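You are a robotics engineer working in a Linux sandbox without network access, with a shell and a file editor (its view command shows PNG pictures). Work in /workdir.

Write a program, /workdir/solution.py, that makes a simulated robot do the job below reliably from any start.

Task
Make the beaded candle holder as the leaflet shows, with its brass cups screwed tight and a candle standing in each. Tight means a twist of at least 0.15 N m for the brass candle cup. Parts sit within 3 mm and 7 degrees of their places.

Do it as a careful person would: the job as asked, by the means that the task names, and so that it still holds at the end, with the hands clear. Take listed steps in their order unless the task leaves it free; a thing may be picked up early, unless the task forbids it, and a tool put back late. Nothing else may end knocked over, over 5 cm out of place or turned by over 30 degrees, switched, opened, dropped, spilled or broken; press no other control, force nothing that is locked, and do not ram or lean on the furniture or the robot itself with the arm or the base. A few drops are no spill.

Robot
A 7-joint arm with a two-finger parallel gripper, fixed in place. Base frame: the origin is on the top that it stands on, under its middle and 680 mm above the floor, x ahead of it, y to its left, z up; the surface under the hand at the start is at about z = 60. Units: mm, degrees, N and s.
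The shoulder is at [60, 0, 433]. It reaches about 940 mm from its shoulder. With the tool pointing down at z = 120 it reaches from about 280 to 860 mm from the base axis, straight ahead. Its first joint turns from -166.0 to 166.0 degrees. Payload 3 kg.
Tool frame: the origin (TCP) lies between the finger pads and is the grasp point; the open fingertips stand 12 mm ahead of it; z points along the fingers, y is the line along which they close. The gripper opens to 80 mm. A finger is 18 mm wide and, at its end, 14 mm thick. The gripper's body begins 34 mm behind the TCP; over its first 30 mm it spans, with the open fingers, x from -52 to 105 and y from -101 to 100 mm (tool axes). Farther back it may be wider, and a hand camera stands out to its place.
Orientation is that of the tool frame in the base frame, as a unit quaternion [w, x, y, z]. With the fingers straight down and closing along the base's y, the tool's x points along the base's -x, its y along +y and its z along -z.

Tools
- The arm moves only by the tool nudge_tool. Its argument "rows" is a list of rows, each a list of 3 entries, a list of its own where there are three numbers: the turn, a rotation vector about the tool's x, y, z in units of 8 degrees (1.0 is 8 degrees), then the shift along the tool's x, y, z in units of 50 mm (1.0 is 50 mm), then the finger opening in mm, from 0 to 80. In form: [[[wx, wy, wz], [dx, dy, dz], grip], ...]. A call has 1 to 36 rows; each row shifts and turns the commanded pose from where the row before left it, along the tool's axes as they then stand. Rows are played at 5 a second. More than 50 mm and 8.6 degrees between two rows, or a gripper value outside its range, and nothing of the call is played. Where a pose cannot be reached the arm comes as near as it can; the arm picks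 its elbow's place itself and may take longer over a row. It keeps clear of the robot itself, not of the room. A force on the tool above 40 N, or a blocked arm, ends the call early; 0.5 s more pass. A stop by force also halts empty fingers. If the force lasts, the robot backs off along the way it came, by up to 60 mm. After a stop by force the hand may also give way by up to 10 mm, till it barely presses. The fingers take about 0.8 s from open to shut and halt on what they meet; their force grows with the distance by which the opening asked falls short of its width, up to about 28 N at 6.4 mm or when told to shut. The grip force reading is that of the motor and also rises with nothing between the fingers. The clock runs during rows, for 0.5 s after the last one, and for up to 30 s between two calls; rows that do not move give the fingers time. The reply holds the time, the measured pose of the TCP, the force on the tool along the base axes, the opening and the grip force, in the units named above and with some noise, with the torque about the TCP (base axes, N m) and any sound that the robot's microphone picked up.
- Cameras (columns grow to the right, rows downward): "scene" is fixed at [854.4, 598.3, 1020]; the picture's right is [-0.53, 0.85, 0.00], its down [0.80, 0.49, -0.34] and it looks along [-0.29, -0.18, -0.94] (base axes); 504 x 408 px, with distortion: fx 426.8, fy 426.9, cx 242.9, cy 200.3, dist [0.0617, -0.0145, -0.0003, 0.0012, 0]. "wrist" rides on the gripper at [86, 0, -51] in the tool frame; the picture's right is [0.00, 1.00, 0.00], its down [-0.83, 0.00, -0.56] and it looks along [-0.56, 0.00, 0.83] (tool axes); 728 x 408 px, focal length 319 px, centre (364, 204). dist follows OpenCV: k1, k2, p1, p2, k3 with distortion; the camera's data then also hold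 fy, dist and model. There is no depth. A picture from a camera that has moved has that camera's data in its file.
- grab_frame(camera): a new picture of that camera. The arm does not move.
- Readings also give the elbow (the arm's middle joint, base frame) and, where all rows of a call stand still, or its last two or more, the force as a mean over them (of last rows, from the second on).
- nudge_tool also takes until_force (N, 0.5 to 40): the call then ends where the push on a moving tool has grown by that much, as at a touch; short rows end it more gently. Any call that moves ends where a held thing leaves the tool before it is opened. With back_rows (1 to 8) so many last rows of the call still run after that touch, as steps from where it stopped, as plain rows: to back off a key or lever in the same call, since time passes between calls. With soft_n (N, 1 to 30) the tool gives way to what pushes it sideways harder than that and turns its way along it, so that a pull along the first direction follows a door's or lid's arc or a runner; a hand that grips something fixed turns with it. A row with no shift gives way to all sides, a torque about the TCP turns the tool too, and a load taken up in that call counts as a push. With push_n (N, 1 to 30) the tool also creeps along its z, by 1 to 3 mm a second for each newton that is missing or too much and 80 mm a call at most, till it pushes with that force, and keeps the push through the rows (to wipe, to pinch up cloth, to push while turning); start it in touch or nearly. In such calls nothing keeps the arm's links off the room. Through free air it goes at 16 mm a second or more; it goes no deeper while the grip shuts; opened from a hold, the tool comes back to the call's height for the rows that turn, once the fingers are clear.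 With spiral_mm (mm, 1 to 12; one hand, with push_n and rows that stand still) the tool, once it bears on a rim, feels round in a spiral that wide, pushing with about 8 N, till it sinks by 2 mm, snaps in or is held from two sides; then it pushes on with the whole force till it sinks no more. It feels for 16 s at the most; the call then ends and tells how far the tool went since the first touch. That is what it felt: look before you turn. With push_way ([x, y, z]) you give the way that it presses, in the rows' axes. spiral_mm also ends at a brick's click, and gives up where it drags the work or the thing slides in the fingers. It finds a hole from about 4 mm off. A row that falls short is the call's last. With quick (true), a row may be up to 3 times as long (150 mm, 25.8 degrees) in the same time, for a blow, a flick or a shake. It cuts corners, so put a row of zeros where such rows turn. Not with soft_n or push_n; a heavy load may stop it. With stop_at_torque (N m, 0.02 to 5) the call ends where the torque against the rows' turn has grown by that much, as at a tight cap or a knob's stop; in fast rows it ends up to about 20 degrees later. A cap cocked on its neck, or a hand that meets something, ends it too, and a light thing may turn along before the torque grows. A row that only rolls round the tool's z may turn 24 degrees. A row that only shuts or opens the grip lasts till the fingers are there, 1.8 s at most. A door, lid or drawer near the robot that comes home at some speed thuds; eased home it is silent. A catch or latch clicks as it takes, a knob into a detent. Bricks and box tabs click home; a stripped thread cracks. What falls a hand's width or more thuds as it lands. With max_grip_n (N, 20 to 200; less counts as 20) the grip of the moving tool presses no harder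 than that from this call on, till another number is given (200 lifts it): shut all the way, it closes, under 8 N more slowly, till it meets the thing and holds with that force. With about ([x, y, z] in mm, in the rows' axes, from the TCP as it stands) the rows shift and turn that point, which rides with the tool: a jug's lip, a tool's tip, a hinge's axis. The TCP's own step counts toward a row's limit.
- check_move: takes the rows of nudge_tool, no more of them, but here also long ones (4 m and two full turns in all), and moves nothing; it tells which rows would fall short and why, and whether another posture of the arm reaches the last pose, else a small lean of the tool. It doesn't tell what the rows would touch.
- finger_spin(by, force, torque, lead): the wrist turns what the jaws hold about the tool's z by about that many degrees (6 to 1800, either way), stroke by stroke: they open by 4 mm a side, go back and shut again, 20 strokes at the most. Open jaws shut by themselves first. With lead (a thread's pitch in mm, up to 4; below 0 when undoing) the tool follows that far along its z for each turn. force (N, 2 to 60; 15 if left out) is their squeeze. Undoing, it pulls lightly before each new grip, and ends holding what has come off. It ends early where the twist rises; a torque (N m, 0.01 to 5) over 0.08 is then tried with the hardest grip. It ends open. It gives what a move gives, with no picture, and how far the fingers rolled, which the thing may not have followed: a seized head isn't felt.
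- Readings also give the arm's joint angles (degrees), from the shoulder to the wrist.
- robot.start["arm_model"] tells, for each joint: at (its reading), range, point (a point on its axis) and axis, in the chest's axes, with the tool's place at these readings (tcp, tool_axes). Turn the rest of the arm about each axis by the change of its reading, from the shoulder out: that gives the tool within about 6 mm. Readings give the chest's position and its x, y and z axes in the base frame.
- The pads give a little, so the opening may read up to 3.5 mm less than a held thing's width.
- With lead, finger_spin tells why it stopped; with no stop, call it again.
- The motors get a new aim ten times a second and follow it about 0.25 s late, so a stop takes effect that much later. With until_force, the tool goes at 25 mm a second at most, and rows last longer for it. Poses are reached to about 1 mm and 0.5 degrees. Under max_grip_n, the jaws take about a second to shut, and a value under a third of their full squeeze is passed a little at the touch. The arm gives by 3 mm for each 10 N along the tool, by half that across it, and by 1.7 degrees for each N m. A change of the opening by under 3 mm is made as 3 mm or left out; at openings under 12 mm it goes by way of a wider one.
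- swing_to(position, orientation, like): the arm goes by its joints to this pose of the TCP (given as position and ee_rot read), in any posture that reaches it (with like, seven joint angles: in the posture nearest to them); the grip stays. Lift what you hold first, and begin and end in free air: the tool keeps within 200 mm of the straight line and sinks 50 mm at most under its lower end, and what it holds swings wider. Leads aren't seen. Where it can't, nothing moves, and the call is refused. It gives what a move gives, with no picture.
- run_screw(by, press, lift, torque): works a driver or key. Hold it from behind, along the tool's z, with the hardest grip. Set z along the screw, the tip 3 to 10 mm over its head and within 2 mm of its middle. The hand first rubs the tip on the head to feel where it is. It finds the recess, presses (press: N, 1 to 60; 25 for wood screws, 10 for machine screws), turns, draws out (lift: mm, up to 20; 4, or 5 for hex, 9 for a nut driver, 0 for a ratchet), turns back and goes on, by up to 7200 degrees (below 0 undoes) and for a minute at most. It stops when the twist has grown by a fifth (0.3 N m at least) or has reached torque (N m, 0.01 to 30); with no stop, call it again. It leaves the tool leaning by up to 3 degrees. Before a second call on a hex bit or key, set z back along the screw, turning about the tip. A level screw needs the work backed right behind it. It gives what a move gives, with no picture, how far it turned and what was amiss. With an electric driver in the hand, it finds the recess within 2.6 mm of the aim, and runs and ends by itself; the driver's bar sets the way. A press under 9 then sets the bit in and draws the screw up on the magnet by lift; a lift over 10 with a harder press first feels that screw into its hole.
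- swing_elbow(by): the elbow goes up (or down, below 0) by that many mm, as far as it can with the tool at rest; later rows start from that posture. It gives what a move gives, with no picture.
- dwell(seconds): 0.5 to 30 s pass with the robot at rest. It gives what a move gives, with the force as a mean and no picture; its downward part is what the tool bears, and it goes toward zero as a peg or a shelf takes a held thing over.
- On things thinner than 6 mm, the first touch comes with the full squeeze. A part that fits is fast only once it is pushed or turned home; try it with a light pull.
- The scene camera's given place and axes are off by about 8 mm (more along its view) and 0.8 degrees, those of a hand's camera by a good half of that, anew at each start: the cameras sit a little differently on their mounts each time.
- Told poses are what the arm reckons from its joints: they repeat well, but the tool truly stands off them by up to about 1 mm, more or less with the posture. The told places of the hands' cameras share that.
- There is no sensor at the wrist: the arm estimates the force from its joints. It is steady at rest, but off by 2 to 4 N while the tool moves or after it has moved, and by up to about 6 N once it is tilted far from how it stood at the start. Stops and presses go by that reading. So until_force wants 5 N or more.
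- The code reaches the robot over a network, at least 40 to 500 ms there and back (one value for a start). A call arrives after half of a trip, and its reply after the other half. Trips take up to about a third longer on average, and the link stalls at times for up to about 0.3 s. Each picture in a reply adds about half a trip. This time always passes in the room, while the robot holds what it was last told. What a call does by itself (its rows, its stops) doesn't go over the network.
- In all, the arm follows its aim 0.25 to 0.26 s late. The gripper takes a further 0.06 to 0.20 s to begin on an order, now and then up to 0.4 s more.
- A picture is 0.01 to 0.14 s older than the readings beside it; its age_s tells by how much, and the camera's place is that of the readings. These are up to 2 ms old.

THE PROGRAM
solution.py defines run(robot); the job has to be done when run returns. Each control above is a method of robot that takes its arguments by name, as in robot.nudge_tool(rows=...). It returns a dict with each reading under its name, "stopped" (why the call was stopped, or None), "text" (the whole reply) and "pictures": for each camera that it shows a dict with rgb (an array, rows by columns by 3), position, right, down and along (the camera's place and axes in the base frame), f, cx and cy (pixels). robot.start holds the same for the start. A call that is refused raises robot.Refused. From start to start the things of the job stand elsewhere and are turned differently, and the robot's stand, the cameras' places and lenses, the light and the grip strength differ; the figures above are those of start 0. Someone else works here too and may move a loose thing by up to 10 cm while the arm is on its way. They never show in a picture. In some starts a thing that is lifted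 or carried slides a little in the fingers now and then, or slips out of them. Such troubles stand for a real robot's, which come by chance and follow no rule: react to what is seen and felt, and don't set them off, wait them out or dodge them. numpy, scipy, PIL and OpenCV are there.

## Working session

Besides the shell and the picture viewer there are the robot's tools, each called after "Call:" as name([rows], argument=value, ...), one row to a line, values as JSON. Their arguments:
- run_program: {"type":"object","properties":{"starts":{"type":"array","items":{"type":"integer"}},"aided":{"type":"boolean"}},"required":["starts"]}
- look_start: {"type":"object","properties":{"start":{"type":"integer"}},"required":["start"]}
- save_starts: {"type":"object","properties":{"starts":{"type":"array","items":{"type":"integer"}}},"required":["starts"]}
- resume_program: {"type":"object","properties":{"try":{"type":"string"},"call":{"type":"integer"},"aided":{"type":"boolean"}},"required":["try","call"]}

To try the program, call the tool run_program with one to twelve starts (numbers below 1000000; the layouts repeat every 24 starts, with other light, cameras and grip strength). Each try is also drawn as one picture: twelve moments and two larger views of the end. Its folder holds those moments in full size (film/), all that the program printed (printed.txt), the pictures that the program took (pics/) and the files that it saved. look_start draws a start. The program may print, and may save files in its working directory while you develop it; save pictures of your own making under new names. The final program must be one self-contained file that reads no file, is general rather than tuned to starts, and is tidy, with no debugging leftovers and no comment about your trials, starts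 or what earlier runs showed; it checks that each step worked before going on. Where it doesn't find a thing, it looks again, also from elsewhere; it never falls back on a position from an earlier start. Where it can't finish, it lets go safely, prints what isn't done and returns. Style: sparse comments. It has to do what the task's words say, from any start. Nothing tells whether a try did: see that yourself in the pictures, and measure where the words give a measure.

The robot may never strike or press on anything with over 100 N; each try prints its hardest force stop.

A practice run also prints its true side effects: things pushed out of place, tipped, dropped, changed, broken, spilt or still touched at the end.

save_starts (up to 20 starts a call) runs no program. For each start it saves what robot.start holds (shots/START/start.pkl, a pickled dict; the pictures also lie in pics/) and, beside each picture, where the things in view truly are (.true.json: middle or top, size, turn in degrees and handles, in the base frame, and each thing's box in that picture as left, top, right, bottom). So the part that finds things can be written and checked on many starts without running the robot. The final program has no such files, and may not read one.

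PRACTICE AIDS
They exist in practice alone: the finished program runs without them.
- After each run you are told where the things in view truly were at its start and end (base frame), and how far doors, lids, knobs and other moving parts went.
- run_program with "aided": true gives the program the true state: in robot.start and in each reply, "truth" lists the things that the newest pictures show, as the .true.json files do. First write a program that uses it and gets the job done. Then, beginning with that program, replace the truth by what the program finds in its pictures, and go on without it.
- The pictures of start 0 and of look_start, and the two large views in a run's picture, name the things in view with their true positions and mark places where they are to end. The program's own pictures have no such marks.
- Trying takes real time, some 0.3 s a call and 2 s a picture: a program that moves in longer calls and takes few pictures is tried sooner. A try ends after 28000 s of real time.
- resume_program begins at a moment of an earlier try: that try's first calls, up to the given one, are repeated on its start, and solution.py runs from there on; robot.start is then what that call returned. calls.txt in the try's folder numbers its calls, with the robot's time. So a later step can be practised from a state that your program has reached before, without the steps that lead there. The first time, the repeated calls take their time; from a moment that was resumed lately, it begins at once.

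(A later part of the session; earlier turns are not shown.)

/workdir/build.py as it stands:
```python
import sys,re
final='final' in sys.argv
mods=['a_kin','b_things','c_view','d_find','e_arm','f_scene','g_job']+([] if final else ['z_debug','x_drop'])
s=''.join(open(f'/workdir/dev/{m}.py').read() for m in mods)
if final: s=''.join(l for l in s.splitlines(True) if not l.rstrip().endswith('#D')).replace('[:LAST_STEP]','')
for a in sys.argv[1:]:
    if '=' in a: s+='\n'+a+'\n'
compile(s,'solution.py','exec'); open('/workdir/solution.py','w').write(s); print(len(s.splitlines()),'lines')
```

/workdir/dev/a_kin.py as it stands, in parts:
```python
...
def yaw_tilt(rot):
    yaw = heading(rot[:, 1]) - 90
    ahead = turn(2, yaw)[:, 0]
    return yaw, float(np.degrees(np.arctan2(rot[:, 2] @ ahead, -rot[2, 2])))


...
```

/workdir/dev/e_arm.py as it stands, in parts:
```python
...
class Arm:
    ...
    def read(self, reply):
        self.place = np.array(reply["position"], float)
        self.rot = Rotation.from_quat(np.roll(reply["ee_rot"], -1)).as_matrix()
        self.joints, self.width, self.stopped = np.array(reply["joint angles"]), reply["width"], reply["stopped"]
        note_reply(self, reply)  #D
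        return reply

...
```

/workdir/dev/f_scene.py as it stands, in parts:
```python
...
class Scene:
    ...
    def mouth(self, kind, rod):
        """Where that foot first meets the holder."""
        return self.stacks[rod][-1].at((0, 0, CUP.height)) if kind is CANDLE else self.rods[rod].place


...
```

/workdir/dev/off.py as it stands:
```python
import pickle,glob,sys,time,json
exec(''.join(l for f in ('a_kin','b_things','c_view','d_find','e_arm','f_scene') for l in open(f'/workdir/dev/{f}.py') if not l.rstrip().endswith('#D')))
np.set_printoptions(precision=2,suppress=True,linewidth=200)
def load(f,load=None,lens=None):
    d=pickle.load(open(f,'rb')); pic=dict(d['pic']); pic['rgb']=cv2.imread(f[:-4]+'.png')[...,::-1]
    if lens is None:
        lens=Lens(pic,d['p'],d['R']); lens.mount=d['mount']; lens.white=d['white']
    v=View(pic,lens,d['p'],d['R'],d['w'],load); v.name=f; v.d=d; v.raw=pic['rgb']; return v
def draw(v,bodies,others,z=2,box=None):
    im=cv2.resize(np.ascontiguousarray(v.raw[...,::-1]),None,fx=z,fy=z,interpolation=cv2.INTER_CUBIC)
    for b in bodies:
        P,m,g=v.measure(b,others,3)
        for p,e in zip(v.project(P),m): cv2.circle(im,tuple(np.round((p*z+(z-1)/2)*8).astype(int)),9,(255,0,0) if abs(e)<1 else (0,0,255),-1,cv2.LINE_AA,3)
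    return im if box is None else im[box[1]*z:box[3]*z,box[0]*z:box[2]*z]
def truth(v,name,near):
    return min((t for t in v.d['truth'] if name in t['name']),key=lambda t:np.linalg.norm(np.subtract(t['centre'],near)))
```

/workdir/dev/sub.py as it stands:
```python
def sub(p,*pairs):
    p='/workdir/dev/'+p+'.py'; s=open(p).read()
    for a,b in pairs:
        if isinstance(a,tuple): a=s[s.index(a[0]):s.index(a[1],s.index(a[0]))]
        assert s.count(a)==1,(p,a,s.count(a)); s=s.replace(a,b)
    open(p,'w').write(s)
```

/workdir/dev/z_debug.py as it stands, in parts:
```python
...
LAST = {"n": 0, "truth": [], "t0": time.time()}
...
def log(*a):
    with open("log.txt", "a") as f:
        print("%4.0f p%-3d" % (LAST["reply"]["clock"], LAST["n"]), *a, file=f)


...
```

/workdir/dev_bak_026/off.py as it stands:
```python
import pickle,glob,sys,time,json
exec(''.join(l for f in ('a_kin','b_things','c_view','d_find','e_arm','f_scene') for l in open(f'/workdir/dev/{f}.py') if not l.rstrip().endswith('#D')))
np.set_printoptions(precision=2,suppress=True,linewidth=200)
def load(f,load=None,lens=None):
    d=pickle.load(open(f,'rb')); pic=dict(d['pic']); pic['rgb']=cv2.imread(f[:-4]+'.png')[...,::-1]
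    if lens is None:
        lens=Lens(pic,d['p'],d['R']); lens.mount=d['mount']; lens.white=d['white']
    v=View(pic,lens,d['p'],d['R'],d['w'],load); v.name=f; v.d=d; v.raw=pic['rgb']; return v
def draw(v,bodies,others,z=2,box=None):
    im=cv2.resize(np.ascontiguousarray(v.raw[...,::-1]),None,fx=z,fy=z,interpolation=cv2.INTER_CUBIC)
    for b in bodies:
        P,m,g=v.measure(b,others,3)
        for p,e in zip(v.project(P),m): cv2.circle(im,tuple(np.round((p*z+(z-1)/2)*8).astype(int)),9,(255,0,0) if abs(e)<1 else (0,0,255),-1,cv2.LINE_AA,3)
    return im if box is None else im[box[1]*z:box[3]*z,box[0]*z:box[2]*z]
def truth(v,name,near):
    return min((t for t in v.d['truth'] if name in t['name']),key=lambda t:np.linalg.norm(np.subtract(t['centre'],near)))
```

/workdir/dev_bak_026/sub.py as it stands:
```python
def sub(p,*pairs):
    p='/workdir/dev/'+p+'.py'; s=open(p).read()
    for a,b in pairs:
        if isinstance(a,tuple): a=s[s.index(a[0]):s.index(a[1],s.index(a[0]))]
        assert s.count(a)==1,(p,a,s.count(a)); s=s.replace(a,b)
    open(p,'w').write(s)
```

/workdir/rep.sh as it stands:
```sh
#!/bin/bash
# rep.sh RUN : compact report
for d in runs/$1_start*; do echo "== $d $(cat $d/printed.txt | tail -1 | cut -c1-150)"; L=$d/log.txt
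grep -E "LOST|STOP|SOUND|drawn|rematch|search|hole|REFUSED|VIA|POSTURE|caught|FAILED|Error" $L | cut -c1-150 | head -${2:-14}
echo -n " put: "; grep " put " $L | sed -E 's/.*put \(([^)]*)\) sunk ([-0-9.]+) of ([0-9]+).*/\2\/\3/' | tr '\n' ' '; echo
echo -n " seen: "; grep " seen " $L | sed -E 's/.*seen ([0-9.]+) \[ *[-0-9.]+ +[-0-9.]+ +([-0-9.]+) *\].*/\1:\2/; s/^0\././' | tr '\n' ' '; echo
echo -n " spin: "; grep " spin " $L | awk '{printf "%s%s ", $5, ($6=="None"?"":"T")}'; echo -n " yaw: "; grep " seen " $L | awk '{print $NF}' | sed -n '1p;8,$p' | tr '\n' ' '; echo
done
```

Call:
run_program(starts=[52,53,54,55,56,58,59,60], aided=true)

```text
start 52: the program ran to its end; ended at 962 s after 444 calls; force stops 0; side effects: none; picture: runs/035_start52/film.png
truly, at the start (base frame, mm): teal drum bead middle [695.0, 214.0, 80.0], turned 143.0 degrees; pink saucer bead middle [839.0, 286.0, 76.0], turned 143.0 degrees; wooden ball bead middle [738.0, 272.0, 83.0], turned 143.0 degrees; yellow faceted bead middle [710.0, 113.0, 79.0], turned 143.0 degrees; green saucer bead middle [391.0, 423.0, 76.0], turned 143.0 degrees; wooden ball bead middle [753.0, 171.0, 83.0], turned 143.0 degrees; teal drum bead middle [796.0, 229.0, 80.0], turned 143.0 degrees; pink saucer bead middle [781.0, 330.0, 76.0], turned 143.0 degrees; beeswax candle middle [462.0, 640.0, 111.0], turned 143.0 degrees; beeswax candle middle [419.0, 582.0, 111.0], turned 143.0 degrees; beeswax candle middle [377.0, 524.0, 111.0], turned 143.0 degrees; brass candle cup middle [520.0, 597.0, 85.0], turned 53.0 degrees; brass candle cup middle [477.0, 539.0, 85.0], turned 53.0 degrees; brass candle cup middle [434.0, 481.0, 85.0], turned 53.0 degrees; orange faceted bead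 middle [334.0, 466.0, 79.0], turned 143.0 degrees; candle holder leaflet middle [389.0, 170.0, 193.0], turned 135.0 degrees
truly, at the end (base frame, mm): pink saucer bead middle [637.0, 307.0, 115.0], turned -42.0 degrees; wooden ball bead middle [584.0, 363.0, 98.0], turned -15.0 degrees; green saucer bead middle [583.0, 363.0, 143.0], turned -146.0 degrees; wooden ball bead middle [583.0, 363.0, 166.0], turned 163.0 degrees; teal drum bead middle [638.0, 307.0, 95.0], turned -122.0 degrees; pink saucer bead middle [528.0, 418.0, 115.0], turned -68.0 degrees; beeswax candle middle [638.0, 307.0, 179.0], turned -157.0 degrees; beeswax candle middle [529.0, 418.0, 179.0], turned 48.0 degrees; beeswax candle middle [583.0, 362.0, 237.0], turned 98.0 degrees; brass candle cup middle [638.0, 307.0, 140.0], turned -30.0 degrees; brass candle cup middle [529.0, 418.0, 140.0], turned -85.0 degrees; brass candle cup middle [583.0, 362.0, 198.0], turned 147.0 degrees; terrazzo candle base middle [583.0, 362.0, 124.0], turned 135.0 degrees; candle holder leaflet middle [389.0, 170.0, 193.0], turned 135.0 degrees; candle board middle [427.0, 532.0, 72.0], turned 143.0 degrees; orange faceted bead middle [334.0, 466.0, 79.0], turned 143.0 degrees
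Done: all beads are on, the cups are tight and the candles stand in them.

start 53: the program ran to its end; ended at 910 s after 444 calls; force stops 0; side effects: none; picture: runs/035_start53/film.png
truly, at the start (base frame, mm): teal drum bead middle [696.0, 199.0, 80.0], turned 145.0 degrees; pink saucer bead middle [838.0, 277.0, 76.0], turned 145.0 degrees; wooden ball bead middle [737.0, 258.0, 83.0], turned 145.0 degrees; yellow faceted bead middle [715.0, 99.0, 79.0], turned 145.0 degrees; green saucer bead middle [410.0, 430.0, 76.0], turned 135.0 degrees; wooden ball bead middle [756.0, 158.0, 83.0], turned 145.0 degrees; teal drum bead middle [797.0, 218.0, 80.0], turned 145.0 degrees; pink saucer bead middle [778.0, 318.0, 76.0], turned 145.0 degrees; beeswax candle middle [511.0, 634.0, 111.0], turned 135.0 degrees; beeswax candle middle [460.0, 583.0, 111.0], turned 135.0 degrees; beeswax candle middle [409.0, 532.0, 111.0], turned 135.0 degrees; brass candle cup middle [562.0, 584.0, 85.0], turned 45.0 degrees; brass candle cup middle [511.0, 533.0, 85.0], turned 45.0 degrees; brass candle cup middle [461.0, 481.0, 85.0], turned 45.0 degrees; orange faceted bead middle [359.0, 481.0, 79.0], turned 135.0 degrees; candle holder leaflet middle [389.0, 170.0, 193.0], turned 135.0 degrees
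truly, at the end (base frame, mm): pink saucer bead middle [640.0, 309.0, 115.0], turned -39.0 degrees; wooden ball bead middle [585.0, 363.0, 98.0], turned -22.0 degrees; green saucer bead middle [584.0, 362.0, 143.0], turned 26.0 degrees; wooden ball bead middle [584.0, 363.0, 166.0], turned 156.0 degrees; teal drum bead middle [640.0, 308.0, 95.0], turned 37.0 degrees; pink saucer bead middle [528.0, 418.0, 115.0], turned -73.0 degrees; beeswax candle middle [640.0, 308.0, 179.0], turned -139.0 degrees; beeswax candle middle [528.0, 417.0, 179.0], turned 120.0 degrees; beeswax candle middle [584.0, 363.0, 237.0], turned 166.0 degrees; brass candle cup middle [640.0, 308.0, 140.0], turned 20.0 degrees; brass candle cup middle [528.0, 417.0, 140.0], turned -82.0 degrees; brass candle cup middle [584.0, 363.0, 198.0], turned 90.0 degrees; terrazzo candle base middle [584.0, 363.0, 124.0], turned 136.0 degrees; candle holder leaflet middle [389.0, 170.0, 193.0], turned 135.0 degrees; candle board middle [460.0, 532.0, 72.0], turned 135.0 degrees; orange faceted bead middle [359.0, 481.0, 79.0], turned 135.0 degrees
Done: all beads are on, the cups are tight and the candles stand in them.

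start 54: the program ran to its end; ended at 986 s after 446 calls; force stops 0; side effects: none; picture: runs/035_start54/film.png
truly, at the start (base frame, mm): teal drum bead middle [712.0, 169.0, 80.0], turned 134.0 degrees; pink saucer bead middle [866.0, 217.0, 76.0], turned 134.0 degrees; wooden ball bead middle [764.0, 219.0, 83.0], turned 134.0 degrees; yellow faceted bead middle [710.0, 67.0, 79.0], turned 134.0 degrees; green saucer bead middle [370.0, 471.0, 76.0], turned 129.0 degrees; wooden ball bead middle [762.0, 117.0, 83.0], turned 134.0 degrees; teal drum bead middle [814.0, 167.0, 80.0], turned 134.0 degrees; pink saucer bead middle [816.0, 269.0, 76.0], turned 134.0 degrees; beeswax candle middle [493.0, 663.0, 111.0], turned 129.0 degrees; beeswax candle middle [437.0, 617.0, 111.0], turned 129.0 degrees; beeswax candle middle [381.0, 572.0, 111.0], turned 129.0 degrees; brass candle cup middle [538.0, 607.0, 85.0], turned 39.0 degrees; brass candle cup middle [482.0, 561.0, 85.0], turned 39.0 degrees; brass candle cup middle [426.0, 516.0, 85.0], turned 39.0 degrees; candle holder leaflet middle [352.0, 242.0, 193.0], turned 134.0 degrees; orange faceted bead middle [325.0, 527.0, 79.0], turned 129.0 degrees
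truly, at the end (base frame, mm): pink saucer bead middle [638.0, 308.0, 115.0], turned -41.0 degrees; wooden ball bead middle [582.0, 363.0, 98.0], turned -166.0 degrees; green saucer bead middle [583.0, 363.0, 143.0], turned 22.0 degrees; wooden ball bead middle [583.0, 363.0, 166.0], turned -26.0 degrees; teal drum bead middle [639.0, 309.0, 95.0], turned 69.0 degrees; pink saucer bead middle [527.0, 418.0, 115.0], turned -73.0 degrees; beeswax candle middle [639.0, 308.0, 179.0], turned -112.0 degrees; beeswax candle middle [527.0, 419.0, 179.0], turned 9.0 degrees; beeswax candle middle [583.0, 363.0, 237.0], turned 99.0 degrees; brass candle cup middle [638.0, 308.0, 140.0], turned 57.0 degrees; brass candle cup middle [527.0, 418.0, 140.0], turned -84.0 degrees; brass candle cup middle [583.0, 363.0, 198.0], turned -112.0 degrees; terrazzo candle base middle [583.0, 363.0, 124.0], turned 135.0 degrees; candle holder leaflet middle [352.0, 242.0, 193.0], turned 134.0 degrees; candle board middle [431.0, 567.0, 72.0], turned 129.0 degrees; orange faceted bead middle [325.0, 527.0, 79.0], turned 129.0 degrees
Done: all beads are on, the cups are tight and the candles stand in them.

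start 55: the program ran to its end; ended at 1067 s after 444 calls; force stops 0; side effects: none; picture: runs/035_start55/film.png
truly, at the start (base frame, mm): teal drum bead middle [707.0, 250.0, 80.0], turned 134.0 degrees; pink saucer bead middle [860.0, 298.0, 76.0], turned 134.0 degrees; wooden ball bead middle [758.0, 300.0, 83.0], turned 134.0 degrees; yellow faceted bead middle [705.0, 148.0, 79.0], turned 134.0 degrees; green saucer bead middle [368.0, 442.0, 76.0], turned 140.0 degrees; wooden ball bead middle [757.0, 198.0, 83.0], turned 134.0 degrees; teal drum bead middle [808.0, 248.0, 80.0], turned 134.0 degrees; pink saucer bead middle [810.0, 350.0, 76.0], turned 134.0 degrees; beeswax candle middle [452.0, 654.0, 111.0], turned 140.0 degrees; beeswax candle middle [406.0, 599.0, 111.0], turned 140.0 degrees; beeswax candle middle [359.0, 544.0, 111.0], turned 140.0 degrees; brass candle cup middle [507.0, 607.0, 85.0], turned 50.0 degrees; brass candle cup middle [461.0, 552.0, 85.0], turned 50.0 degrees; brass candle cup middle [414.0, 497.0, 85.0], turned 50.0 degrees; candle holder leaflet middle [398.0, 180.0, 193.0], turned 136.0 degrees; purple drum bead middle [655.0, 200.0, 80.0], turned 134.0 degrees
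truly, at the end (base frame, mm): teal drum bead middle [529.0, 419.0, 95.0], turned -82.0 degrees; pink saucer bead middle [528.0, 419.0, 115.0], turned -13.0 degrees; wooden ball bead middle [583.0, 363.0, 98.0], turned -41.0 degrees; green saucer bead middle [583.0, 363.0, 143.0], turned -26.0 degrees; wooden ball bead middle [583.0, 363.0, 166.0], turned -37.0 degrees; teal drum bead middle [638.0, 307.0, 95.0], turned -57.0 degrees; pink saucer bead middle [637.0, 307.0, 115.0], turned -58.0 degrees; beeswax candle middle [638.0, 307.0, 179.0], turned 160.0 degrees; beeswax candle middle [529.0, 419.0, 179.0], turned -69.0 degrees; beeswax candle middle [583.0, 363.0, 237.0], turned 140.0 degrees; brass candle cup middle [637.0, 307.0, 140.0], turned -139.0 degrees; brass candle cup middle [528.0, 419.0, 140.0], turned -85.0 degrees; brass candle cup middle [583.0, 363.0, 198.0], turned 24.0 degrees; terrazzo candle base middle [583.0, 363.0, 124.0], turned 134.0 degrees; candle holder leaflet middle [398.0, 180.0, 193.0], turned 136.0 degrees; purple drum bead middle [654.0, 200.0, 80.0], turned 134.0 degrees
Done: all beads are on, the cups are tight and the candles stand in them.

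start 56: the program ran to its end; ended at 1013 s after 454 calls; force stops 0; side effects: none; picture: runs/035_start56/film.png
truly, at the start (base frame, mm): teal drum bead middle [692.0, 197.0, 80.0], turned 141.0 degrees; pink saucer bead middle [838.0, 264.0, 76.0], turned 141.0 degrees; wooden ball bead middle [737.0, 253.0, 83.0], turned 141.0 degrees; yellow faceted bead middle [702.0, 95.0, 79.0], turned 141.0 degrees; green saucer bead middle [367.0, 408.0, 76.0], turned 141.0 degrees; wooden ball bead middle [748.0, 151.0, 83.0], turned 141.0 degrees; teal drum bead middle [793.0, 208.0, 80.0], turned 141.0 degrees; pink saucer bead middle [782.0, 309.0, 76.0], turned 141.0 degrees; beeswax candle middle [447.0, 621.0, 111.0], turned 141.0 degrees; beeswax candle middle [402.0, 565.0, 111.0], turned 141.0 degrees; beeswax candle middle [357.0, 509.0, 111.0], turned 141.0 degrees; brass candle cup middle [503.0, 576.0, 85.0], turned 51.0 degrees; brass candle cup middle [458.0, 520.0, 85.0], turned 51.0 degrees; brass candle cup middle [413.0, 464.0, 85.0], turned 51.0 degrees; candle holder leaflet middle [389.0, 170.0, 193.0], turned 135.0 degrees; terrazzo candle base middle [583.0, 364.0, 124.0], turned 135.0 degrees
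truly, at the end (base frame, mm): pink saucer bead middle [638.0, 307.0, 115.0], turned -44.0 degrees; wooden ball bead middle [584.0, 363.0, 98.0], turned -17.0 degrees; green saucer bead middle [583.0, 363.0, 143.0], turned -44.0 degrees; wooden ball bead middle [583.0, 363.0, 166.0], turned 162.0 degrees; teal drum bead middle [638.0, 307.0, 95.0], turned -5.0 degrees; pink saucer bead middle [529.0, 418.0, 115.0], turned -90.0 degrees; beeswax candle middle [638.0, 307.0, 179.0], turned -119.0 degrees; beeswax candle middle [528.0, 419.0, 179.0], turned 36.0 degrees; beeswax candle middle [583.0, 363.0, 237.0], turned 36.0 degrees; brass candle cup middle [637.0, 307.0, 140.0], turned -33.0 degrees; brass candle cup middle [529.0, 419.0, 140.0], turned -101.0 degrees; brass candle cup middle [583.0, 363.0, 198.0], turned -118.0 degrees; terrazzo candle base middle [583.0, 363.0, 124.0], turned 134.0 degrees; candle holder leaflet middle [389.0, 170.0, 193.0], turned 135.0 degrees; candle board middle [407.0, 514.0, 72.0], turned 141.0 degrees; purple drum bead middle [646.0, 141.0, 80.0], turned 141.0 degrees
Done: all beads are on, the cups are tight and the candles stand in them.

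start 58: the program ran to its end; ended at 876 s after 436 calls; force stops 0; side effects: none; picture: runs/035_start58/film.png
truly, at the start (base frame, mm): teal drum bead middle [376.0, 181.0, 20.0], turned -2.0 degrees; pink saucer bead middle [299.0, 39.0, 16.0], turned -2.0 degrees; wooden ball bead middle [374.0, 109.0, 23.0], turned -2.0 degrees; yellow faceted bead middle [306.0, 255.0, 19.0], turned -2.0 degrees; green saucer bead middle [784.0, 239.0, 16.0], turned 12.0 degrees; wooden ball bead middle [304.0, 183.0, 23.0], turned -2.0 degrees; teal drum bead middle [302.0, 111.0, 20.0], turned -2.0 degrees; pink saucer bead middle [371.0, 37.0, 16.0], turned -2.0 degrees; beeswax candle middle [898.0, 42.0, 51.0], turned 12.0 degrees; beeswax candle middle [883.0, 112.0, 51.0], turned 12.0 degrees; beeswax candle middle [869.0, 183.0, 51.0], turned 12.0 degrees; brass candle cup middle [827.0, 27.0, 25.0], turned -78.0 degrees; brass candle cup middle [813.0, 98.0, 25.0], turned -78.0 degrees; brass candle cup middle [798.0, 168.0, 25.0], turned -78.0 degrees; bead board middle [339.0, 146.0, 7.0], turned -2.0 degrees; terrazzo candle base middle [595.0, 180.0, 64.0], turned 0.0 degrees
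truly, at the end (base frame, mm): teal drum bead middle [517.0, 178.0, 35.0], turned -17.0 degrees; pink saucer bead middle [672.0, 178.0, 55.0], turned 3.0 degrees; wooden ball bead middle [595.0, 178.0, 38.0], turned 171.0 degrees; yellow faceted bead middle [595.0, 178.0, 64.0], turned -46.0 degrees; green saucer bead middle [594.0, 178.0, 83.0], turned -24.0 degrees; wooden ball bead middle [595.0, 178.0, 106.0], turned 154.0 degrees; teal drum bead middle [673.0, 177.0, 35.0], turned -26.0 degrees; pink saucer bead middle [517.0, 179.0, 55.0], turned 3.0 degrees; beeswax candle middle [673.0, 178.0, 119.0], turned -154.0 degrees; beeswax candle middle [517.0, 179.0, 119.0], turned 72.0 degrees; beeswax candle middle [595.0, 178.0, 177.0], turned -163.0 degrees; brass candle cup middle [517.0, 179.0, 80.0], turned 177.0 degrees; brass candle cup middle [673.0, 178.0, 80.0], turned 95.0 degrees; brass candle cup middle [595.0, 178.0, 138.0], turned -5.0 degrees; terrazzo candle base middle [595.0, 178.0, 64.0], turned 0.0 degrees; candle holder leaflet middle [564.0, 443.0, 133.0], turned -2.0 degrees
Done: all beads are on, the cups are tight and the candles stand in them.

start 59: the program ran to its end; ended at 913 s after 447 calls; force stops 0; side effects: none; picture: runs/035_start59/film.png
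truly, at the start (base frame, mm): teal drum bead middle [702.0, 170.0, 80.0], turned 141.0 degrees; pink saucer bead middle [849.0, 237.0, 76.0], turned 141.0 degrees; wooden ball bead middle [748.0, 226.0, 83.0], turned 141.0 degrees; yellow faceted bead middle [713.0, 69.0, 79.0], turned 141.0 degrees; green saucer bead middle [389.0, 473.0, 76.0], turned 124.0 degrees; wooden ball bead middle [758.0, 125.0, 83.0], turned 141.0 degrees; teal drum bead middle [804.0, 181.0, 80.0], turned 141.0 degrees; pink saucer bead middle [793.0, 282.0, 76.0], turned 141.0 degrees; beeswax candle middle [528.0, 653.0, 111.0], turned 124.0 degrees; beeswax candle middle [468.0, 613.0, 111.0], turned 124.0 degrees; beeswax candle middle [409.0, 573.0, 111.0], turned 124.0 degrees; brass candle cup middle [568.0, 594.0, 85.0], turned 34.0 degrees; brass candle cup middle [509.0, 553.0, 85.0], turned 34.0 degrees; brass candle cup middle [449.0, 513.0, 85.0], turned 34.0 degrees; candle holder leaflet middle [332.0, 279.0, 193.0], turned 133.0 degrees; orange faceted bead middle [349.0, 533.0, 79.0], turned 124.0 degrees
truly, at the end (base frame, mm): pink saucer bead middle [639.0, 310.0, 115.0], turned -43.0 degrees; wooden ball bead middle [584.0, 365.0, 98.0], turned 121.0 degrees; green saucer bead middle [584.0, 365.0, 143.0], turned 65.0 degrees; wooden ball bead middle [584.0, 365.0, 166.0], turned -19.0 degrees; teal drum bead middle [638.0, 310.0, 95.0], turned 146.0 degrees; pink saucer bead middle [528.0, 420.0, 115.0], turned 34.0 degrees; beeswax candle middle [638.0, 310.0, 179.0], turned 114.0 degrees; beeswax candle middle [528.0, 420.0, 179.0], turned 174.0 degrees; beeswax candle middle [583.0, 365.0, 237.0], turned 93.0 degrees; brass candle cup middle [639.0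, 310.0, 140.0], turned 38.0 degrees; brass candle cup middle [528.0, 420.0, 140.0], turned -80.0 degrees; brass candle cup middle [583.0, 365.0, 198.0], turned 1.0 degrees; terrazzo candle base middle [583.0, 365.0, 124.0], turned 135.0 degrees; candle holder leaflet middle [332.0, 279.0, 193.0], turned 133.0 degrees; candle board middle [459.0, 563.0, 72.0], turned 124.0 degrees; orange faceted bead middle [349.0, 533.0, 79.0], turned 124.0 degrees
Done: all beads are on, the cups are tight and the candles stand in them.

start 60: the program ran to its end; ended at 942 s after 459 calls; force stops 0; side effects: none; picture: runs/035_start60/film.png
truly, at the start (base frame, mm): teal drum bead middle [650.0, -346.0, 80.0], turned 94.0 degrees; pink saucer bead middle [799.0, -408.0, 76.0], turned 94.0 degrees; wooden ball bead middle [722.0, -341.0, 83.0], turned 94.0 degrees; yellow faceted bead middle [584.0, -423.0, 79.0], turned 94.0 degrees; green saucer bead middle [570.0, 9.0, 76.0], turned 97.0 degrees; wooden ball bead middle [656.0, -418.0, 83.0], turned 94.0 degrees; teal drum bead middle [727.0, -413.0, 80.0], turned 94.0 degrees; pink saucer bead middle [794.0, -336.0, 76.0], turned 94.0 degrees; beeswax candle middle [776.0, 107.0, 111.0], turned 97.0 degrees; beeswax candle middle [704.0, 98.0, 111.0], turned 97.0 degrees; beeswax candle middle [633.0, 89.0, 111.0], turned 97.0 degrees; brass candle cup middle [785.0, 35.0, 85.0], turned 7.0 degrees; brass candle cup middle [713.0, 26.0, 85.0], turned 7.0 degrees; brass candle cup middle [642.0, 18.0, 85.0], turned 7.0 degrees; candle holder leaflet middle [410.0, -158.0, 193.0], turned 89.0 degrees; orange faceted bead middle [561.0, 80.0, 79.0], turned 97.0 degrees
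truly, at the end (base frame, mm): pink saucer bead middle [669.0, -77.0, 115.0], turned -26.0 degrees; wooden ball bead middle [669.0, -155.0, 98.0], turned -56.0 degrees; green saucer bead middle [670.0, -155.0, 143.0], turned -154.0 degrees; wooden ball bead middle [669.0, -155.0, 166.0], turned -71.0 degrees; pink saucer bead middle [669.0, -233.0, 115.0], turned -86.0 degrees; beeswax candle middle [670.0, -233.0, 179.0], turned -68.0 degrees; beeswax candle middle [670.0, -77.0, 179.0], turned 52.0 degrees; beeswax candle middle [669.0, -155.0, 237.0], turned 97.0 degrees; brass candle cup middle [670.0, -233.0, 140.0], turned 175.0 degrees; brass candle cup middle [669.0, -77.0, 140.0], turned -139.0 degrees; brass candle cup middle [669.0, -155.0, 198.0], turned 6.0 degrees; terrazzo candle base middle [669.0, -155.0, 124.0], turned 90.0 degrees; candle holder leaflet middle [410.0, -158.0, 193.0], turned 89.0 degrees; candle board middle [673.0, 58.0, 72.0], turned 97.0 degrees; orange faceted bead middle [561.0, 80.0, 79.0], turned 97.0 degrees; purple drum bead middle [579.0, -351.0, 80.0], turned 94.0 degrees
Done: all beads are on, the cups are tight and the candles stand in them.
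```

```bash
cd /workdir; ./rep.sh 035 10 | cut -c1-190
```

```text
== runs/035_start52 Done: all beads are on, the cups are tight and the candles stand in them.
 put: 44.3/44 41.5/42 48.3/48 2.1/20 20.4/20 19.8/20 41.7/42 41.2/42 34.4/34 2.3/7 1.7/7 2.5/7 20.5/25 20.4/25 19.6/25 
 seen: 1.00:-0.3 .99:-0.4 .89:0.5 1.00:-0.3 .96:-0.1 .89:-0.1 .99:0.1 .70:-1.1 .77:4. .82:0.2 .97:4.5 .95:0.3 .98:4.8 .93:-0. .90:0.5 .93:0.5 .90:0.7 
 spin: 1100.0 353.0T 1000.0 513.0T 1100.0 388.0T  yaw: 134.8 134.9 134.7 134.6 134.4 134.4 134.5 134.4 134.7 134.2 134.4 
== runs/035_start53 Done: all beads are on, the cups are tight and the candles stand in them.
 put: 45.1/44 41.4/42 45.1/46 20.0/20 20.0/20 41.5/42 41.1/42 33.5/34 2.1/7 2.3/7 2.3/7 20.8/25 19.7/25 19.6/25 
 seen: 1.00:-0.5 1.00:-0.9 .91:0.4 1.00:0.4 1.00:0.1 .92:-0.1 .92:0.4 .73:-0.4 .99:4.8 .96:0.6 1.00:4.4 .98:0.4 .94:4.6 .86:0.1 .95:0.8 .94:0.6 .94:0.5 
 spin: 1100.0 342.0T 1000.0 462.0T 1100.0 373.0T  yaw: 134.9 135.0 134.9 135.6 135.6 135.8 135.6 135.8 135.7 135.8 135.8 
== runs/035_start54 Done: all beads are on, the cups are tight and the candles stand in them.
 put: 41.3/42 40.9/42 47.1/48 19.4/20 19.7/20 41.8/42 41.2/42 33.2/34 2.0/7 2.0/7 2.9/7 19.8/25 20.0/25 20.1/25 
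 seen: 1.00:-0.6 1.00:-0.6 1.00:-1.2 .99:-0.3 .90:-0.7 .87:-0.7 .97:0.1 .82:-0.4 1.00:4.7 1.00:0.2 .99:4.4 .97:0.3 .90:3.7 .95:-0.3 .95:0.7 .91:0.4 .96:0.2 
 spin: 1100.0 365.0T 1000.0 515.0T 930.0 520.0T  yaw: 135.0 135.2 134.9 135.1 134.9 134.9 135.0 135.4 135.4 135.4 135.2 
== runs/035_start55 Done: all beads are on, the cups are tight and the candles stand in them.
 put: 43.6/44 44.7/44 46.4/48 19.5/20 20.6/20 41.2/42 42.1/42 33.3/34 2.4/7 2.6/7 2.1/7 20.3/25 20.6/25 20.6/25 
 seen: .96:-1.2 .96:-0.5 .98:-2.1 1.00:-0.5 1.00:-0.7 .96:-1.1 .93:-0.8 .70:-1.1 .93:3.3 .79:-0.7 .95:3.7 .88:-0.5 .76:2.9 .65:-1.2 .75:0.2 .89:0.2 .91:0.1 
 spin: 1000.0 556.0 172.0 85.0T 1000.0 487.0T 1080.0 364.0T  yaw: 134.9 135.1 135.4 134.3 134.0 134.2 134.1 134.2 134.2 134.3 134.1 
== runs/035_start56 Done: all beads are on, the cups are tight and the candles stand in them.
 put: 40.9/42 41.2/42 44.9/46 19.4/20 20.6/20 41.6/42 38.7/40 34.5/34 1.9/7 1.4/7 2.0/7 20.5/25 19.6/25 20.2/25 
 seen: 1.00:0.2 .93:0.3 .98:0.1 1.00:-0.2 1.00:0.3 .94:-0.9 .94:0.1 .83:-0.5 .84:4.1 .90:-0. .94:4.4 .91:-0.1 .82:3.6 .88:-0.1 .96:0.5 1.00:0.8 .99:0.3 
 spin: 1100.0 352.0T 1000.0 461.0T 930.0 491.0T  yaw: 135.1 135.1 135.0 133.9 134.1 134.7 134.3 134.4 134.6 134.2 134.3 
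== runs/035_start58 Done: all beads are on, the cups are tight and the candles stand in them.
 put: 43.8/44 25.9/26 47.9/48 20.2/20 20.0/20 42.3/42 39.3/40 33.1/34 2.0/7 2.7/7 2.6/7 19.8/25 19.8/25 19.9/25 
 seen: .99:-0.6 .91:-0.9 .81:-1.2 1.00:-0.1 .99:-1. 1.00:-1.2 .93:-0.7 .86:-0.4 .69:3.4 .80:-0.5 .90:4. 1.00:0.9 1.00:4.1 .94:0.3 .95:-0.5 .92:0.1 .83:0. 
 spin: 980.0 487.0T 1100.0 366.0T 1080.0 365.0T  yaw: 0.1 0.2 0.2 0.4 0.5 0.1 -0.2 -0.3 -0.2 -0.1 -0.3 
== runs/035_start59 Done: all beads are on, the cups are tight and the candles stand in them.
 put: 41.6/42 41.9/42 44.6/46 19.7/20 1.9/20 1.9/20 -0.6/20 20.2/20 41.1/42 41.5/42 34.3/34 1.6/7 2.2/7 2.0/7 19.9/25 20.4/25 20.0/25 
 seen: 1.00:-0.8 1.00:-0.8 .83:0.4 1.00:-0.2 1.00:-0.1 .93:-0.7 .91:-0.6 .83:-0.3 1.00:4.8 .81:0.1 .98:4.4 .85:-0.4 .82:3.3 .78:-0.4 .92:0.3 .91:0.1 .91:0.4 
 spin: 1100.0 350.0T 1000.0 441.0T 1050.0 389.0T  yaw: 135.0 135.0 134.9 135.0 135.0 135.1 135.0 135.1 135.0 135.2 135.1 
== runs/035_start60 Done: all beads are on, the cups are tight and the candles stand in them.
 848 p50  LOST the arm fell short (None)
 put: 44.1/44 44.1/44 47.0/48 20.9/20 20.2/20 46.2/46 41.8/42 34.3/34 2.9/7 2.4/7 2.4/7 19.8/25 19.7/25 20.6/25 
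 seen: 1.00:-0.8 1.00:-0.5 .96:-1.6 .92:-0.5 1.00:-0.8 .98:-0.7 1.00:-0.2 .76:-0.2 .97:3.7 .97:-0.1 .97:4.1 .87:-0.3 .82:5. .91:-0.4 .93:0.5 .83:0.5 .72:0. 
 spin: 1000.0 461.0T 1010.0 489.0T 1100.0 360.0T  yaw: 90.1 90.0 90.2 89.9 89.7 90.1 90.0 90.2 90.0 90.2 90.0 
```

```bash
cd /workdir; grep -n -B7 -A8 -m1 "sunk 1.9 of 20" runs/035_start59/log.txt | cut -c1-200; echo; grep -B4 -A3 -m1 "sunk 2.1 of 20" runs/035_start52/log.txt | cut -c1-200;echo; grep -B4 -A3 -m1 "sunk 2.1 of 42" runs/034_start70/log.txt | cut -c1-200; echo; grep -B6 -A10 "fell short" runs/035_start60/log.txt | cut -c1-200
```

```text
45- 193 p22  pink bead 2
46- 193 p22   choose cost 0.0 
47- 202 p22    travel [793.  282.8 137.9] yaw -150 tilt 0 height 77 [  21.2   69.2   -0.3   51.2    0.3   59.6 -189. ]
48- 204 p23   pre [-0.2 -0.5  0. ] shows 0.95 true [ 0.2 -0.3 -0.9] tilt 0 drift [0. 0. 0.]
49- 208 p23   grip 38.0 [-0.2 -0.2  0.5]
50- 217 p23    travel [528.  420.5 165.6] yaw -255 tilt 0 height 152 [ 41.9  36.1   0.1 108.8  -0.1  35.1 -63. ]
51- 219 p24   aim base [ 0.  -0.2 -0.2] part [ 0.9  0.2 -0.8] [0.1 0.4 0. ] shows [9.1 9.9] w 38.0 drift [-0.3 -0.4 -0.2] true [ 0.5  0.8 -1.4] tilt 0
52: 223 p24   put (0, 0) sunk 1.9 of 20.0 [0.5 0. ] [ 0.6 -0.4] stopped F [2.1, -1.1, 1.8]
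53- 226 p25   aim base [ 0.1  0.1 -0.1] part [ 0.5  0.  -0.3] [0.1 0.6 0. ] shows [9.4 9.9] w 38.0 drift [0.1 0.  0. ] true [-0.4  0.2 -1.3] tilt 0
54- 230 p25   put (0, 0) sunk 1.9 of 20.0 [-0.4  0.3] [-0.1 -0.8] stopped F [0.7, 0.5, 2.5]
55- 233 p26   aim base [-0.1 -0.3 -0. ] part [ 0.2 -0.  -0.2] [ 0.1  0.5 -0. ] shows [8.9 9.9] w 38.0 drift [ 0.2  0.4 -0.1] true [-0.3  1.3 -2.3] tilt 0
56- 238 p26   put (1.2, 0) sunk -0.6 of 20.0 [0.5 0.1] [0.9 0.5] stopped F [0.7, -0.1, 2.6]
57- 240 p27   aim base [-0.1  0.  -0.2] part [ 0.   0.  -0.1] [ 0.   0.3 -0. ] shows [ 9.1 10. ] w 38.0 drift [0.  0.1 0. ] true [ 0.1  0.6 -2. ] tilt 1
58- 246 p27   put (-1.2, 0) sunk 20.2 of 20.0 [-0.4 -0.4] [-0.3 -0.7]  F [0.8, 0.9, 0.8]
59- 249 p28   seen 1.00 [-0.4 -0.3 -0.1] true [ 0.7 -0.4 -0.8] tilt 0 base yaw 135.2
60- 249 p28  yellow bead 1

 204 p21   pre [-0.8  0.4  0. ] shows 0.99 true [ 0.5  0.3 -0.7] tilt 0 drift [-0.1  0.   0. ]
 209 p21   grip 39.2 [0.1 0.1 0.4]
 218 p21    travel [638.9 308.8 180.6] yaw 15 tilt -20 height 120 [27.1 48.5 -0.1 80.2  4.2 71.  10. ]
 219 p22   aim base [ 0.   0.  -0.2] part [ 0.7  0.2 -0.2] [-0.  -0.7 -0. ] shows [ 9.8 10. ] w 39.2 drift [ 0.1 -0.1 -0.2] true [-0.4 -0.4 -1.1] tilt 0
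 224 p22   put (0, 0) sunk 2.1 of 20.0 [-0.1  0.2] [0.6 0.1] stopped F [-1.4, 2.3, 0.7]
 227 p23   aim base [ 0.   0.1 -0.2] part [0.  0.  0.1] [ 0.   1.4 -0. ] shows [9.7 9.9] w 39.2 drift [-0.2 -0.1  0. ] true [ 0.2 -0.3 -0.4] tilt 2
 232 p23   put (0, 0) sunk 20.4 of 20.0 [0.1 1. ] [-0.2  0.7]  F [0.3, 0.9, 0.6]
 236 p24   seen 1.00 [-0.3  0.4 -0.3] true [-0.8  0.5 -0.4] tilt 0 base yaw 134.9

 105 p12   grip 29.6 [-0. -0.  0.]
 108 p12   drawn [-33.4   9.7   0.1] None
 123 p13    travel [638.4 309.  163.9] yaw 0 tilt -5 height 107 [28.2 41.5 -0.5 97.9  3.8 45.  25. ]
 126 p14   aim base [0.2 0.4 0.1] part [ 0.6  0.2 -0.2] [-0. -0. -0.] shows [10. 10.] w 29.6 drift [ 0.1 -0.1  0.2] true [ 0.6 -0.9 -1.1] tilt 0
 132 p14   put (0, 0) sunk 2.1 of 42.0 [ 0.3 -0.1] [ 0.3 -0.1] stopped F [0.6, 0.8, -0.5]
 136 p15   aim base [-0.2 -0.1 -0.1] part [0. 0. 0.] [0.  0.3 0. ] shows [9.9 9.9] w 29.6 drift [ 0.   0.1 -0.1] true [ 0.4 -0.6 -0.3] tilt 0
 143 p15   put (0, 0) sunk 41.7 of 42.0 [0.  0.1] [ 0. -0.]  F [0.1, 0.4, 0.5]
 148 p16   seen 1.00 [ 0.  -0.3  0.3] true [ 0.4 -0.2 -0.4] tilt 0 base yaw 135.2

 834 p48    travel [ 670.5 -232.8  239.9] yaw -195 tilt -0 height 237 [ -21.    31.4    0.1  103.5    0.1   45.  -186. ]
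 836 p49   aim base [ 0.3 -0.1  0.3] part [0.1 0.1 0.1] [ 0.   1.1 -0. ] shows [8.7 7.7] w 21.5 drift [-0.2  0.1 -0.1] true [-0.3  0.  -0.5] tilt 0
 842 p49   put (0, 0) sunk 19.8 of 25.0 [-0.1 -0.3] [0.4 0.2]  F [-0.5, 1.1, 9.7]
 846 p50   seen 0.93 [0.  0.1 0.5] true [-0.3 -0.3 -1.2] tilt 0 base yaw 90.0
 846 p50  candle 2
 846 p50   choose cost 0.0 
 848 p50  LOST the arm fell short (None)
 852 p50    travel [ 705.7 -245.6  322.3] yaw -201 tilt -15 height 261 [ -20.9   24.6    0.1  105.9   -0.1   34.5 -180. ]
 859 p51    travel [ 641.8 -255.2  322.3] yaw 39 tilt -15 height 261 [-21.6  25.5   1.4  98.5 -15.   64.5 -52. ]
 864 p52    travel [ 665.5 -195.1  322.3] yaw -81 tilt -15 height 261 [-22.8  25.7   1.9  98.3  13.4  64.3  53. ]
 865 p53   choose cost 0.0 
 871 p53    travel [704.7  99.  191.7] yaw -30 tilt 0 height 131 [  8.3  36.3   0.5 103.5  -0.4  40.2  39. ]
 874 p54   pre [-0.1 -0.7  0. ] shows 0.93 true [-0.6 -0.3 -0.7] tilt 0 drift [ 0.1 -0.1  0. ]
 877 p54   grip 22.0 [-0.4  0.3  0.1]
 882 p54    travel [670.2 -76.  239.4] yaw -75 tilt 0 height 190 [ -6.8  25.9  -0.2 113.   -0.1  41.2  68. ]
 885 p55   aim base [-0.4  0.5  0.1] part [ 0.3 -0.1  0.4] [-0.   0.8 -0. ] shows [9.7 8.2] w 21.8 drift [0.1 0.1 0. ] true [-0.1 -0.6 -0.8] tilt 0
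 891 p55   put (0, 0) sunk 19.7 of 25.0 [-0.1  0. ] [0.2 0.1] stopped F [0.2, -1.0, 1.1]
```

```bash
cd /workdir; awk '$2>840 && $2<853' runs/035_start60/calls.txt | cut -c1-250; python3 - <<'E'
import pickle,numpy as np
exec(open('/workdir/dev/off.py').read())
d=pickle.load(open('/workdir/runs/035_start60/v050.pkl','rb')); print(d['p'],yaw_tilt(d['R']))
E
cat runs/0{25,34,35}*/log.txt | grep -E "POSTURE|REFUSED|VIA" | wc -l
```

```text
381 842.4 s nudge_tool
382 843.8 s nudge_tool
383 844.9 s nudge_tool
384 846.0 s dwell
385 846.0 s grab_frame
386 848.4 s nudge_tool
387 849.8 s nudge_tool
388 851.1 s nudge_tool
389 852.4 s swing_to
[ 671.  -232.3  245.7] (-195.06234488014218, 0.9542282416594006)
3
```

```bash
cd /workdir; cat > /tmp/e.py <<'E'
import sys; sys.path.insert(0,'/workdir/dev')
from sub import sub
sub('e_arm',('''        self.aim = (place, rot) if arrived else''','''        log("   SHORT", self.place - place, self.joints, reply["text"][:200].replace("\\n", " | ")) if not arrived and not self.stopped else 0  #D
        self.aim = (place, rot) if arrived else'''))
E
python3 /tmp/e.py; cat > solution.py <<'E'
def run(robot):
    print(robot.start["text"][:700])
E
sed -n '386,387p' runs/035_start60/calls.txt; grep -E "POSTURE|REFUSED|VIA" runs/0{25,34,35}*/log.txt | cut -c1-200
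```

```text
386 848.4 s nudge_tool
387 849.8 s nudge_tool
runs/025_start25/log.txt:  80 p12     POSTURE [33.2, 25.3, -1.6, 152.2, -4.7, 2.4, -56.5] [ 29.5  28.8   0.  140.1   0.5  11.1  74. ]
runs/025_start25/log.txt:1048 p86     VIA
runs/025_start41/log.txt: 928 p62     VIA
```

Call:
resume_program(try="035_start60", call=386, aided=true)

```text
start 60: the program ran to its end; ended at 848 s after 0 calls; force stops 0; side effects: none; picture: runs/036_start60/film.png
truly, at the start (base frame, mm): teal drum bead middle [650.0, -346.0, 80.0], turned 94.0 degrees; pink saucer bead middle [799.0, -408.0, 76.0], turned 94.0 degrees; wooden ball bead middle [722.0, -341.0, 83.0], turned 94.0 degrees; yellow faceted bead middle [584.0, -423.0, 79.0], turned 94.0 degrees; green saucer bead middle [570.0, 9.0, 76.0], turned 97.0 degrees; wooden ball bead middle [656.0, -418.0, 83.0], turned 94.0 degrees; teal drum bead middle [727.0, -413.0, 80.0], turned 94.0 degrees; pink saucer bead middle [794.0, -336.0, 76.0], turned 94.0 degrees; beeswax candle middle [776.0, 107.0, 111.0], turned 97.0 degrees; beeswax candle middle [704.0, 98.0, 111.0], turned 97.0 degrees; beeswax candle middle [633.0, 89.0, 111.0], turned 97.0 degrees; brass candle cup middle [785.0, 35.0, 85.0], turned 7.0 degrees; brass candle cup middle [713.0, 26.0, 85.0], turned 7.0 degrees; brass candle cup middle [642.0, 18.0, 85.0], turned 7.0 degrees; candle holder leaflet middle [410.0, -158.0, 193.0], turned 89.0 degrees; orange faceted bead middle [561.0, 80.0, 79.0], turned 97.0 degrees
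truly, at the end (base frame, mm): teal drum bead middle [670.0, -77.0, 95.0], turned 171.0 degrees; pink saucer bead middle [669.0, -77.0, 115.0], turned -26.0 degrees; wooden ball bead middle [669.0, -155.0, 98.0], turned -56.0 degrees; yellow faceted bead middle [669.0, -155.0, 124.0], turned -66.0 degrees; green saucer bead middle [670.0, -155.0, 143.0], turned -154.0 degrees; wooden ball bead middle [669.0, -155.0, 166.0], turned -71.0 degrees; teal drum bead middle [670.0, -232.0, 95.0], turned -81.0 degrees; pink saucer bead middle [669.0, -233.0, 115.0], turned -86.0 degrees; beeswax candle middle [670.0, -233.0, 179.0], turned -68.0 degrees; beeswax candle middle [704.0, 98.0, 111.0], turned 97.0 degrees; beeswax candle middle [633.0, 89.0, 111.0], turned 97.0 degrees; brass candle cup middle [670.0, -233.0, 140.0], turned 175.0 degrees; brass candle cup middle [669.0, -77.0, 140.0], turned -139.0 degrees; brass candle cup middle [669.0, -155.0, 198.0], turned 6.0 degrees; terrazzo candle base middle [669.0, -155.0, 124.0], turned 90.0 degrees; purple drum bead middle [579.0, -351.0, 80.0], turned 94.0 degrees
clock: 848.4
position: [671.1, -232.0, 267.1]
ee_rot: [-0.003, 0.991, -0.13, -0.008]
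contact_force: [1.4, -1.3, -1.3]
torque: [0.04, 0.14, 0.14]
width: 35.5
gripper_force: 0.1
joint angles: [-22.4, 29.4, 1.8, 102.0, -1.0, 49.6, -185.2]
elbow: [271.0, -84.1, 667.9]
joints allow a turn about the tool's z of: [330.0, -50.0]
chest position: [0.2, 0.1, 432.9]
chest axes: [[1.0, 0.0, 0.0], [0.0, 1.0, 0.0], [0.0, 0.0, 1.0]]
```

```bash
cd /workdir; cat > /tmp/e.py <<'E'
import sys; sys.path.insert(0,'/workdir/dev')
from sub import sub
sub('e_arm',('np.linalg.norm(self.place - place) < 5','np.linalg.norm(self.place - place) < 8'))
sub('g_job',("measures both in one picture; gives the part's axis.","measures both in one picture; gives the place of the mouth."))
E
python3 /tmp/e.py; python3 build.py final; python3 -m pyflakes solution.py 2>&1 | head; awk 'length>120{print FNR": "length}' solution.py | tr '\n' ' '; echo; python3 - <<'E'
import ast,re,collections
s=open('/workdir/solution.py').read(); t=ast.parse(s)
words=collections.Counter(re.findall(r'\w+',s))
for n in ast.walk(t):
    if isinstance(n,(ast.FunctionDef,ast.ClassDef)) and words[n.name]<2: print('unused def',n.name)
    if isinstance(n,ast.FunctionDef):
        loads={x.id for x in ast.walk(n) if isinstance(x,ast.Name) and isinstance(x.ctx,ast.Load)}
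        st={x.id for x in ast.walk(n) if isinstance(x,ast.Name) and isinstance(x.ctx,ast.Store)}|{a.arg for a in n.args.args}
        u=st-loads-{'_','self'}
        if u: print(n.name,'unused',u)
for n in t.body:
    if isinstance(n,ast.Assign):
        for x in ast.walk(n):
            if isinstance(x,ast.Name) and isinstance(x.ctx,ast.Store) and words[x.id]<2: print('unused const',x.id)
at=collections.Counter(x.attr for x in ast.walk(t) if isinstance(x,ast.Attribute) and isinstance(x.ctx,ast.Load))
print({x.attr for x in ast.walk(t) if isinstance(x,ast.Attribute) and isinstance(x.ctx,ast.Store) and not at[x.attr]})
print(re.findall(r'log\(|LAST\w*|truth|open\(',s))
E
grep -n "^#\|  # " solution.py; head -12 solution.py
```

```text
1511 lines
python3.13: No module named pyflakes
281: 131 606: 121 710: 123 785: 122 884: 121 1043: 122 1062: 124 1189: 123 
plan_rough_grasp unused {'scene'}
unused def run
set()
['log(', 'log(', 'log(', 'log(', 'log(']
62:# ---------------------------------------------------------------- the arm and its room
69:# link, two ends in its frame, radius
75:# low and high corners in the tool frame
197:# ---------------------------------------------------------------- the things
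293:# ---------------------------------------------------------------- seeing
657:# ---------------------------------------------------------------- moving
734:# ---------------------------------------------------------------- what is on the table
1100:# ---------------------------------------------------------------- the job
from collections import namedtuple
from contextlib import suppress
from itertools import product
from operator import itemgetter

import cv2
import numpy as np
from scipy.spatial.transform import Rotation

UP = np.array([0.0, 0.0, 1.0])
```

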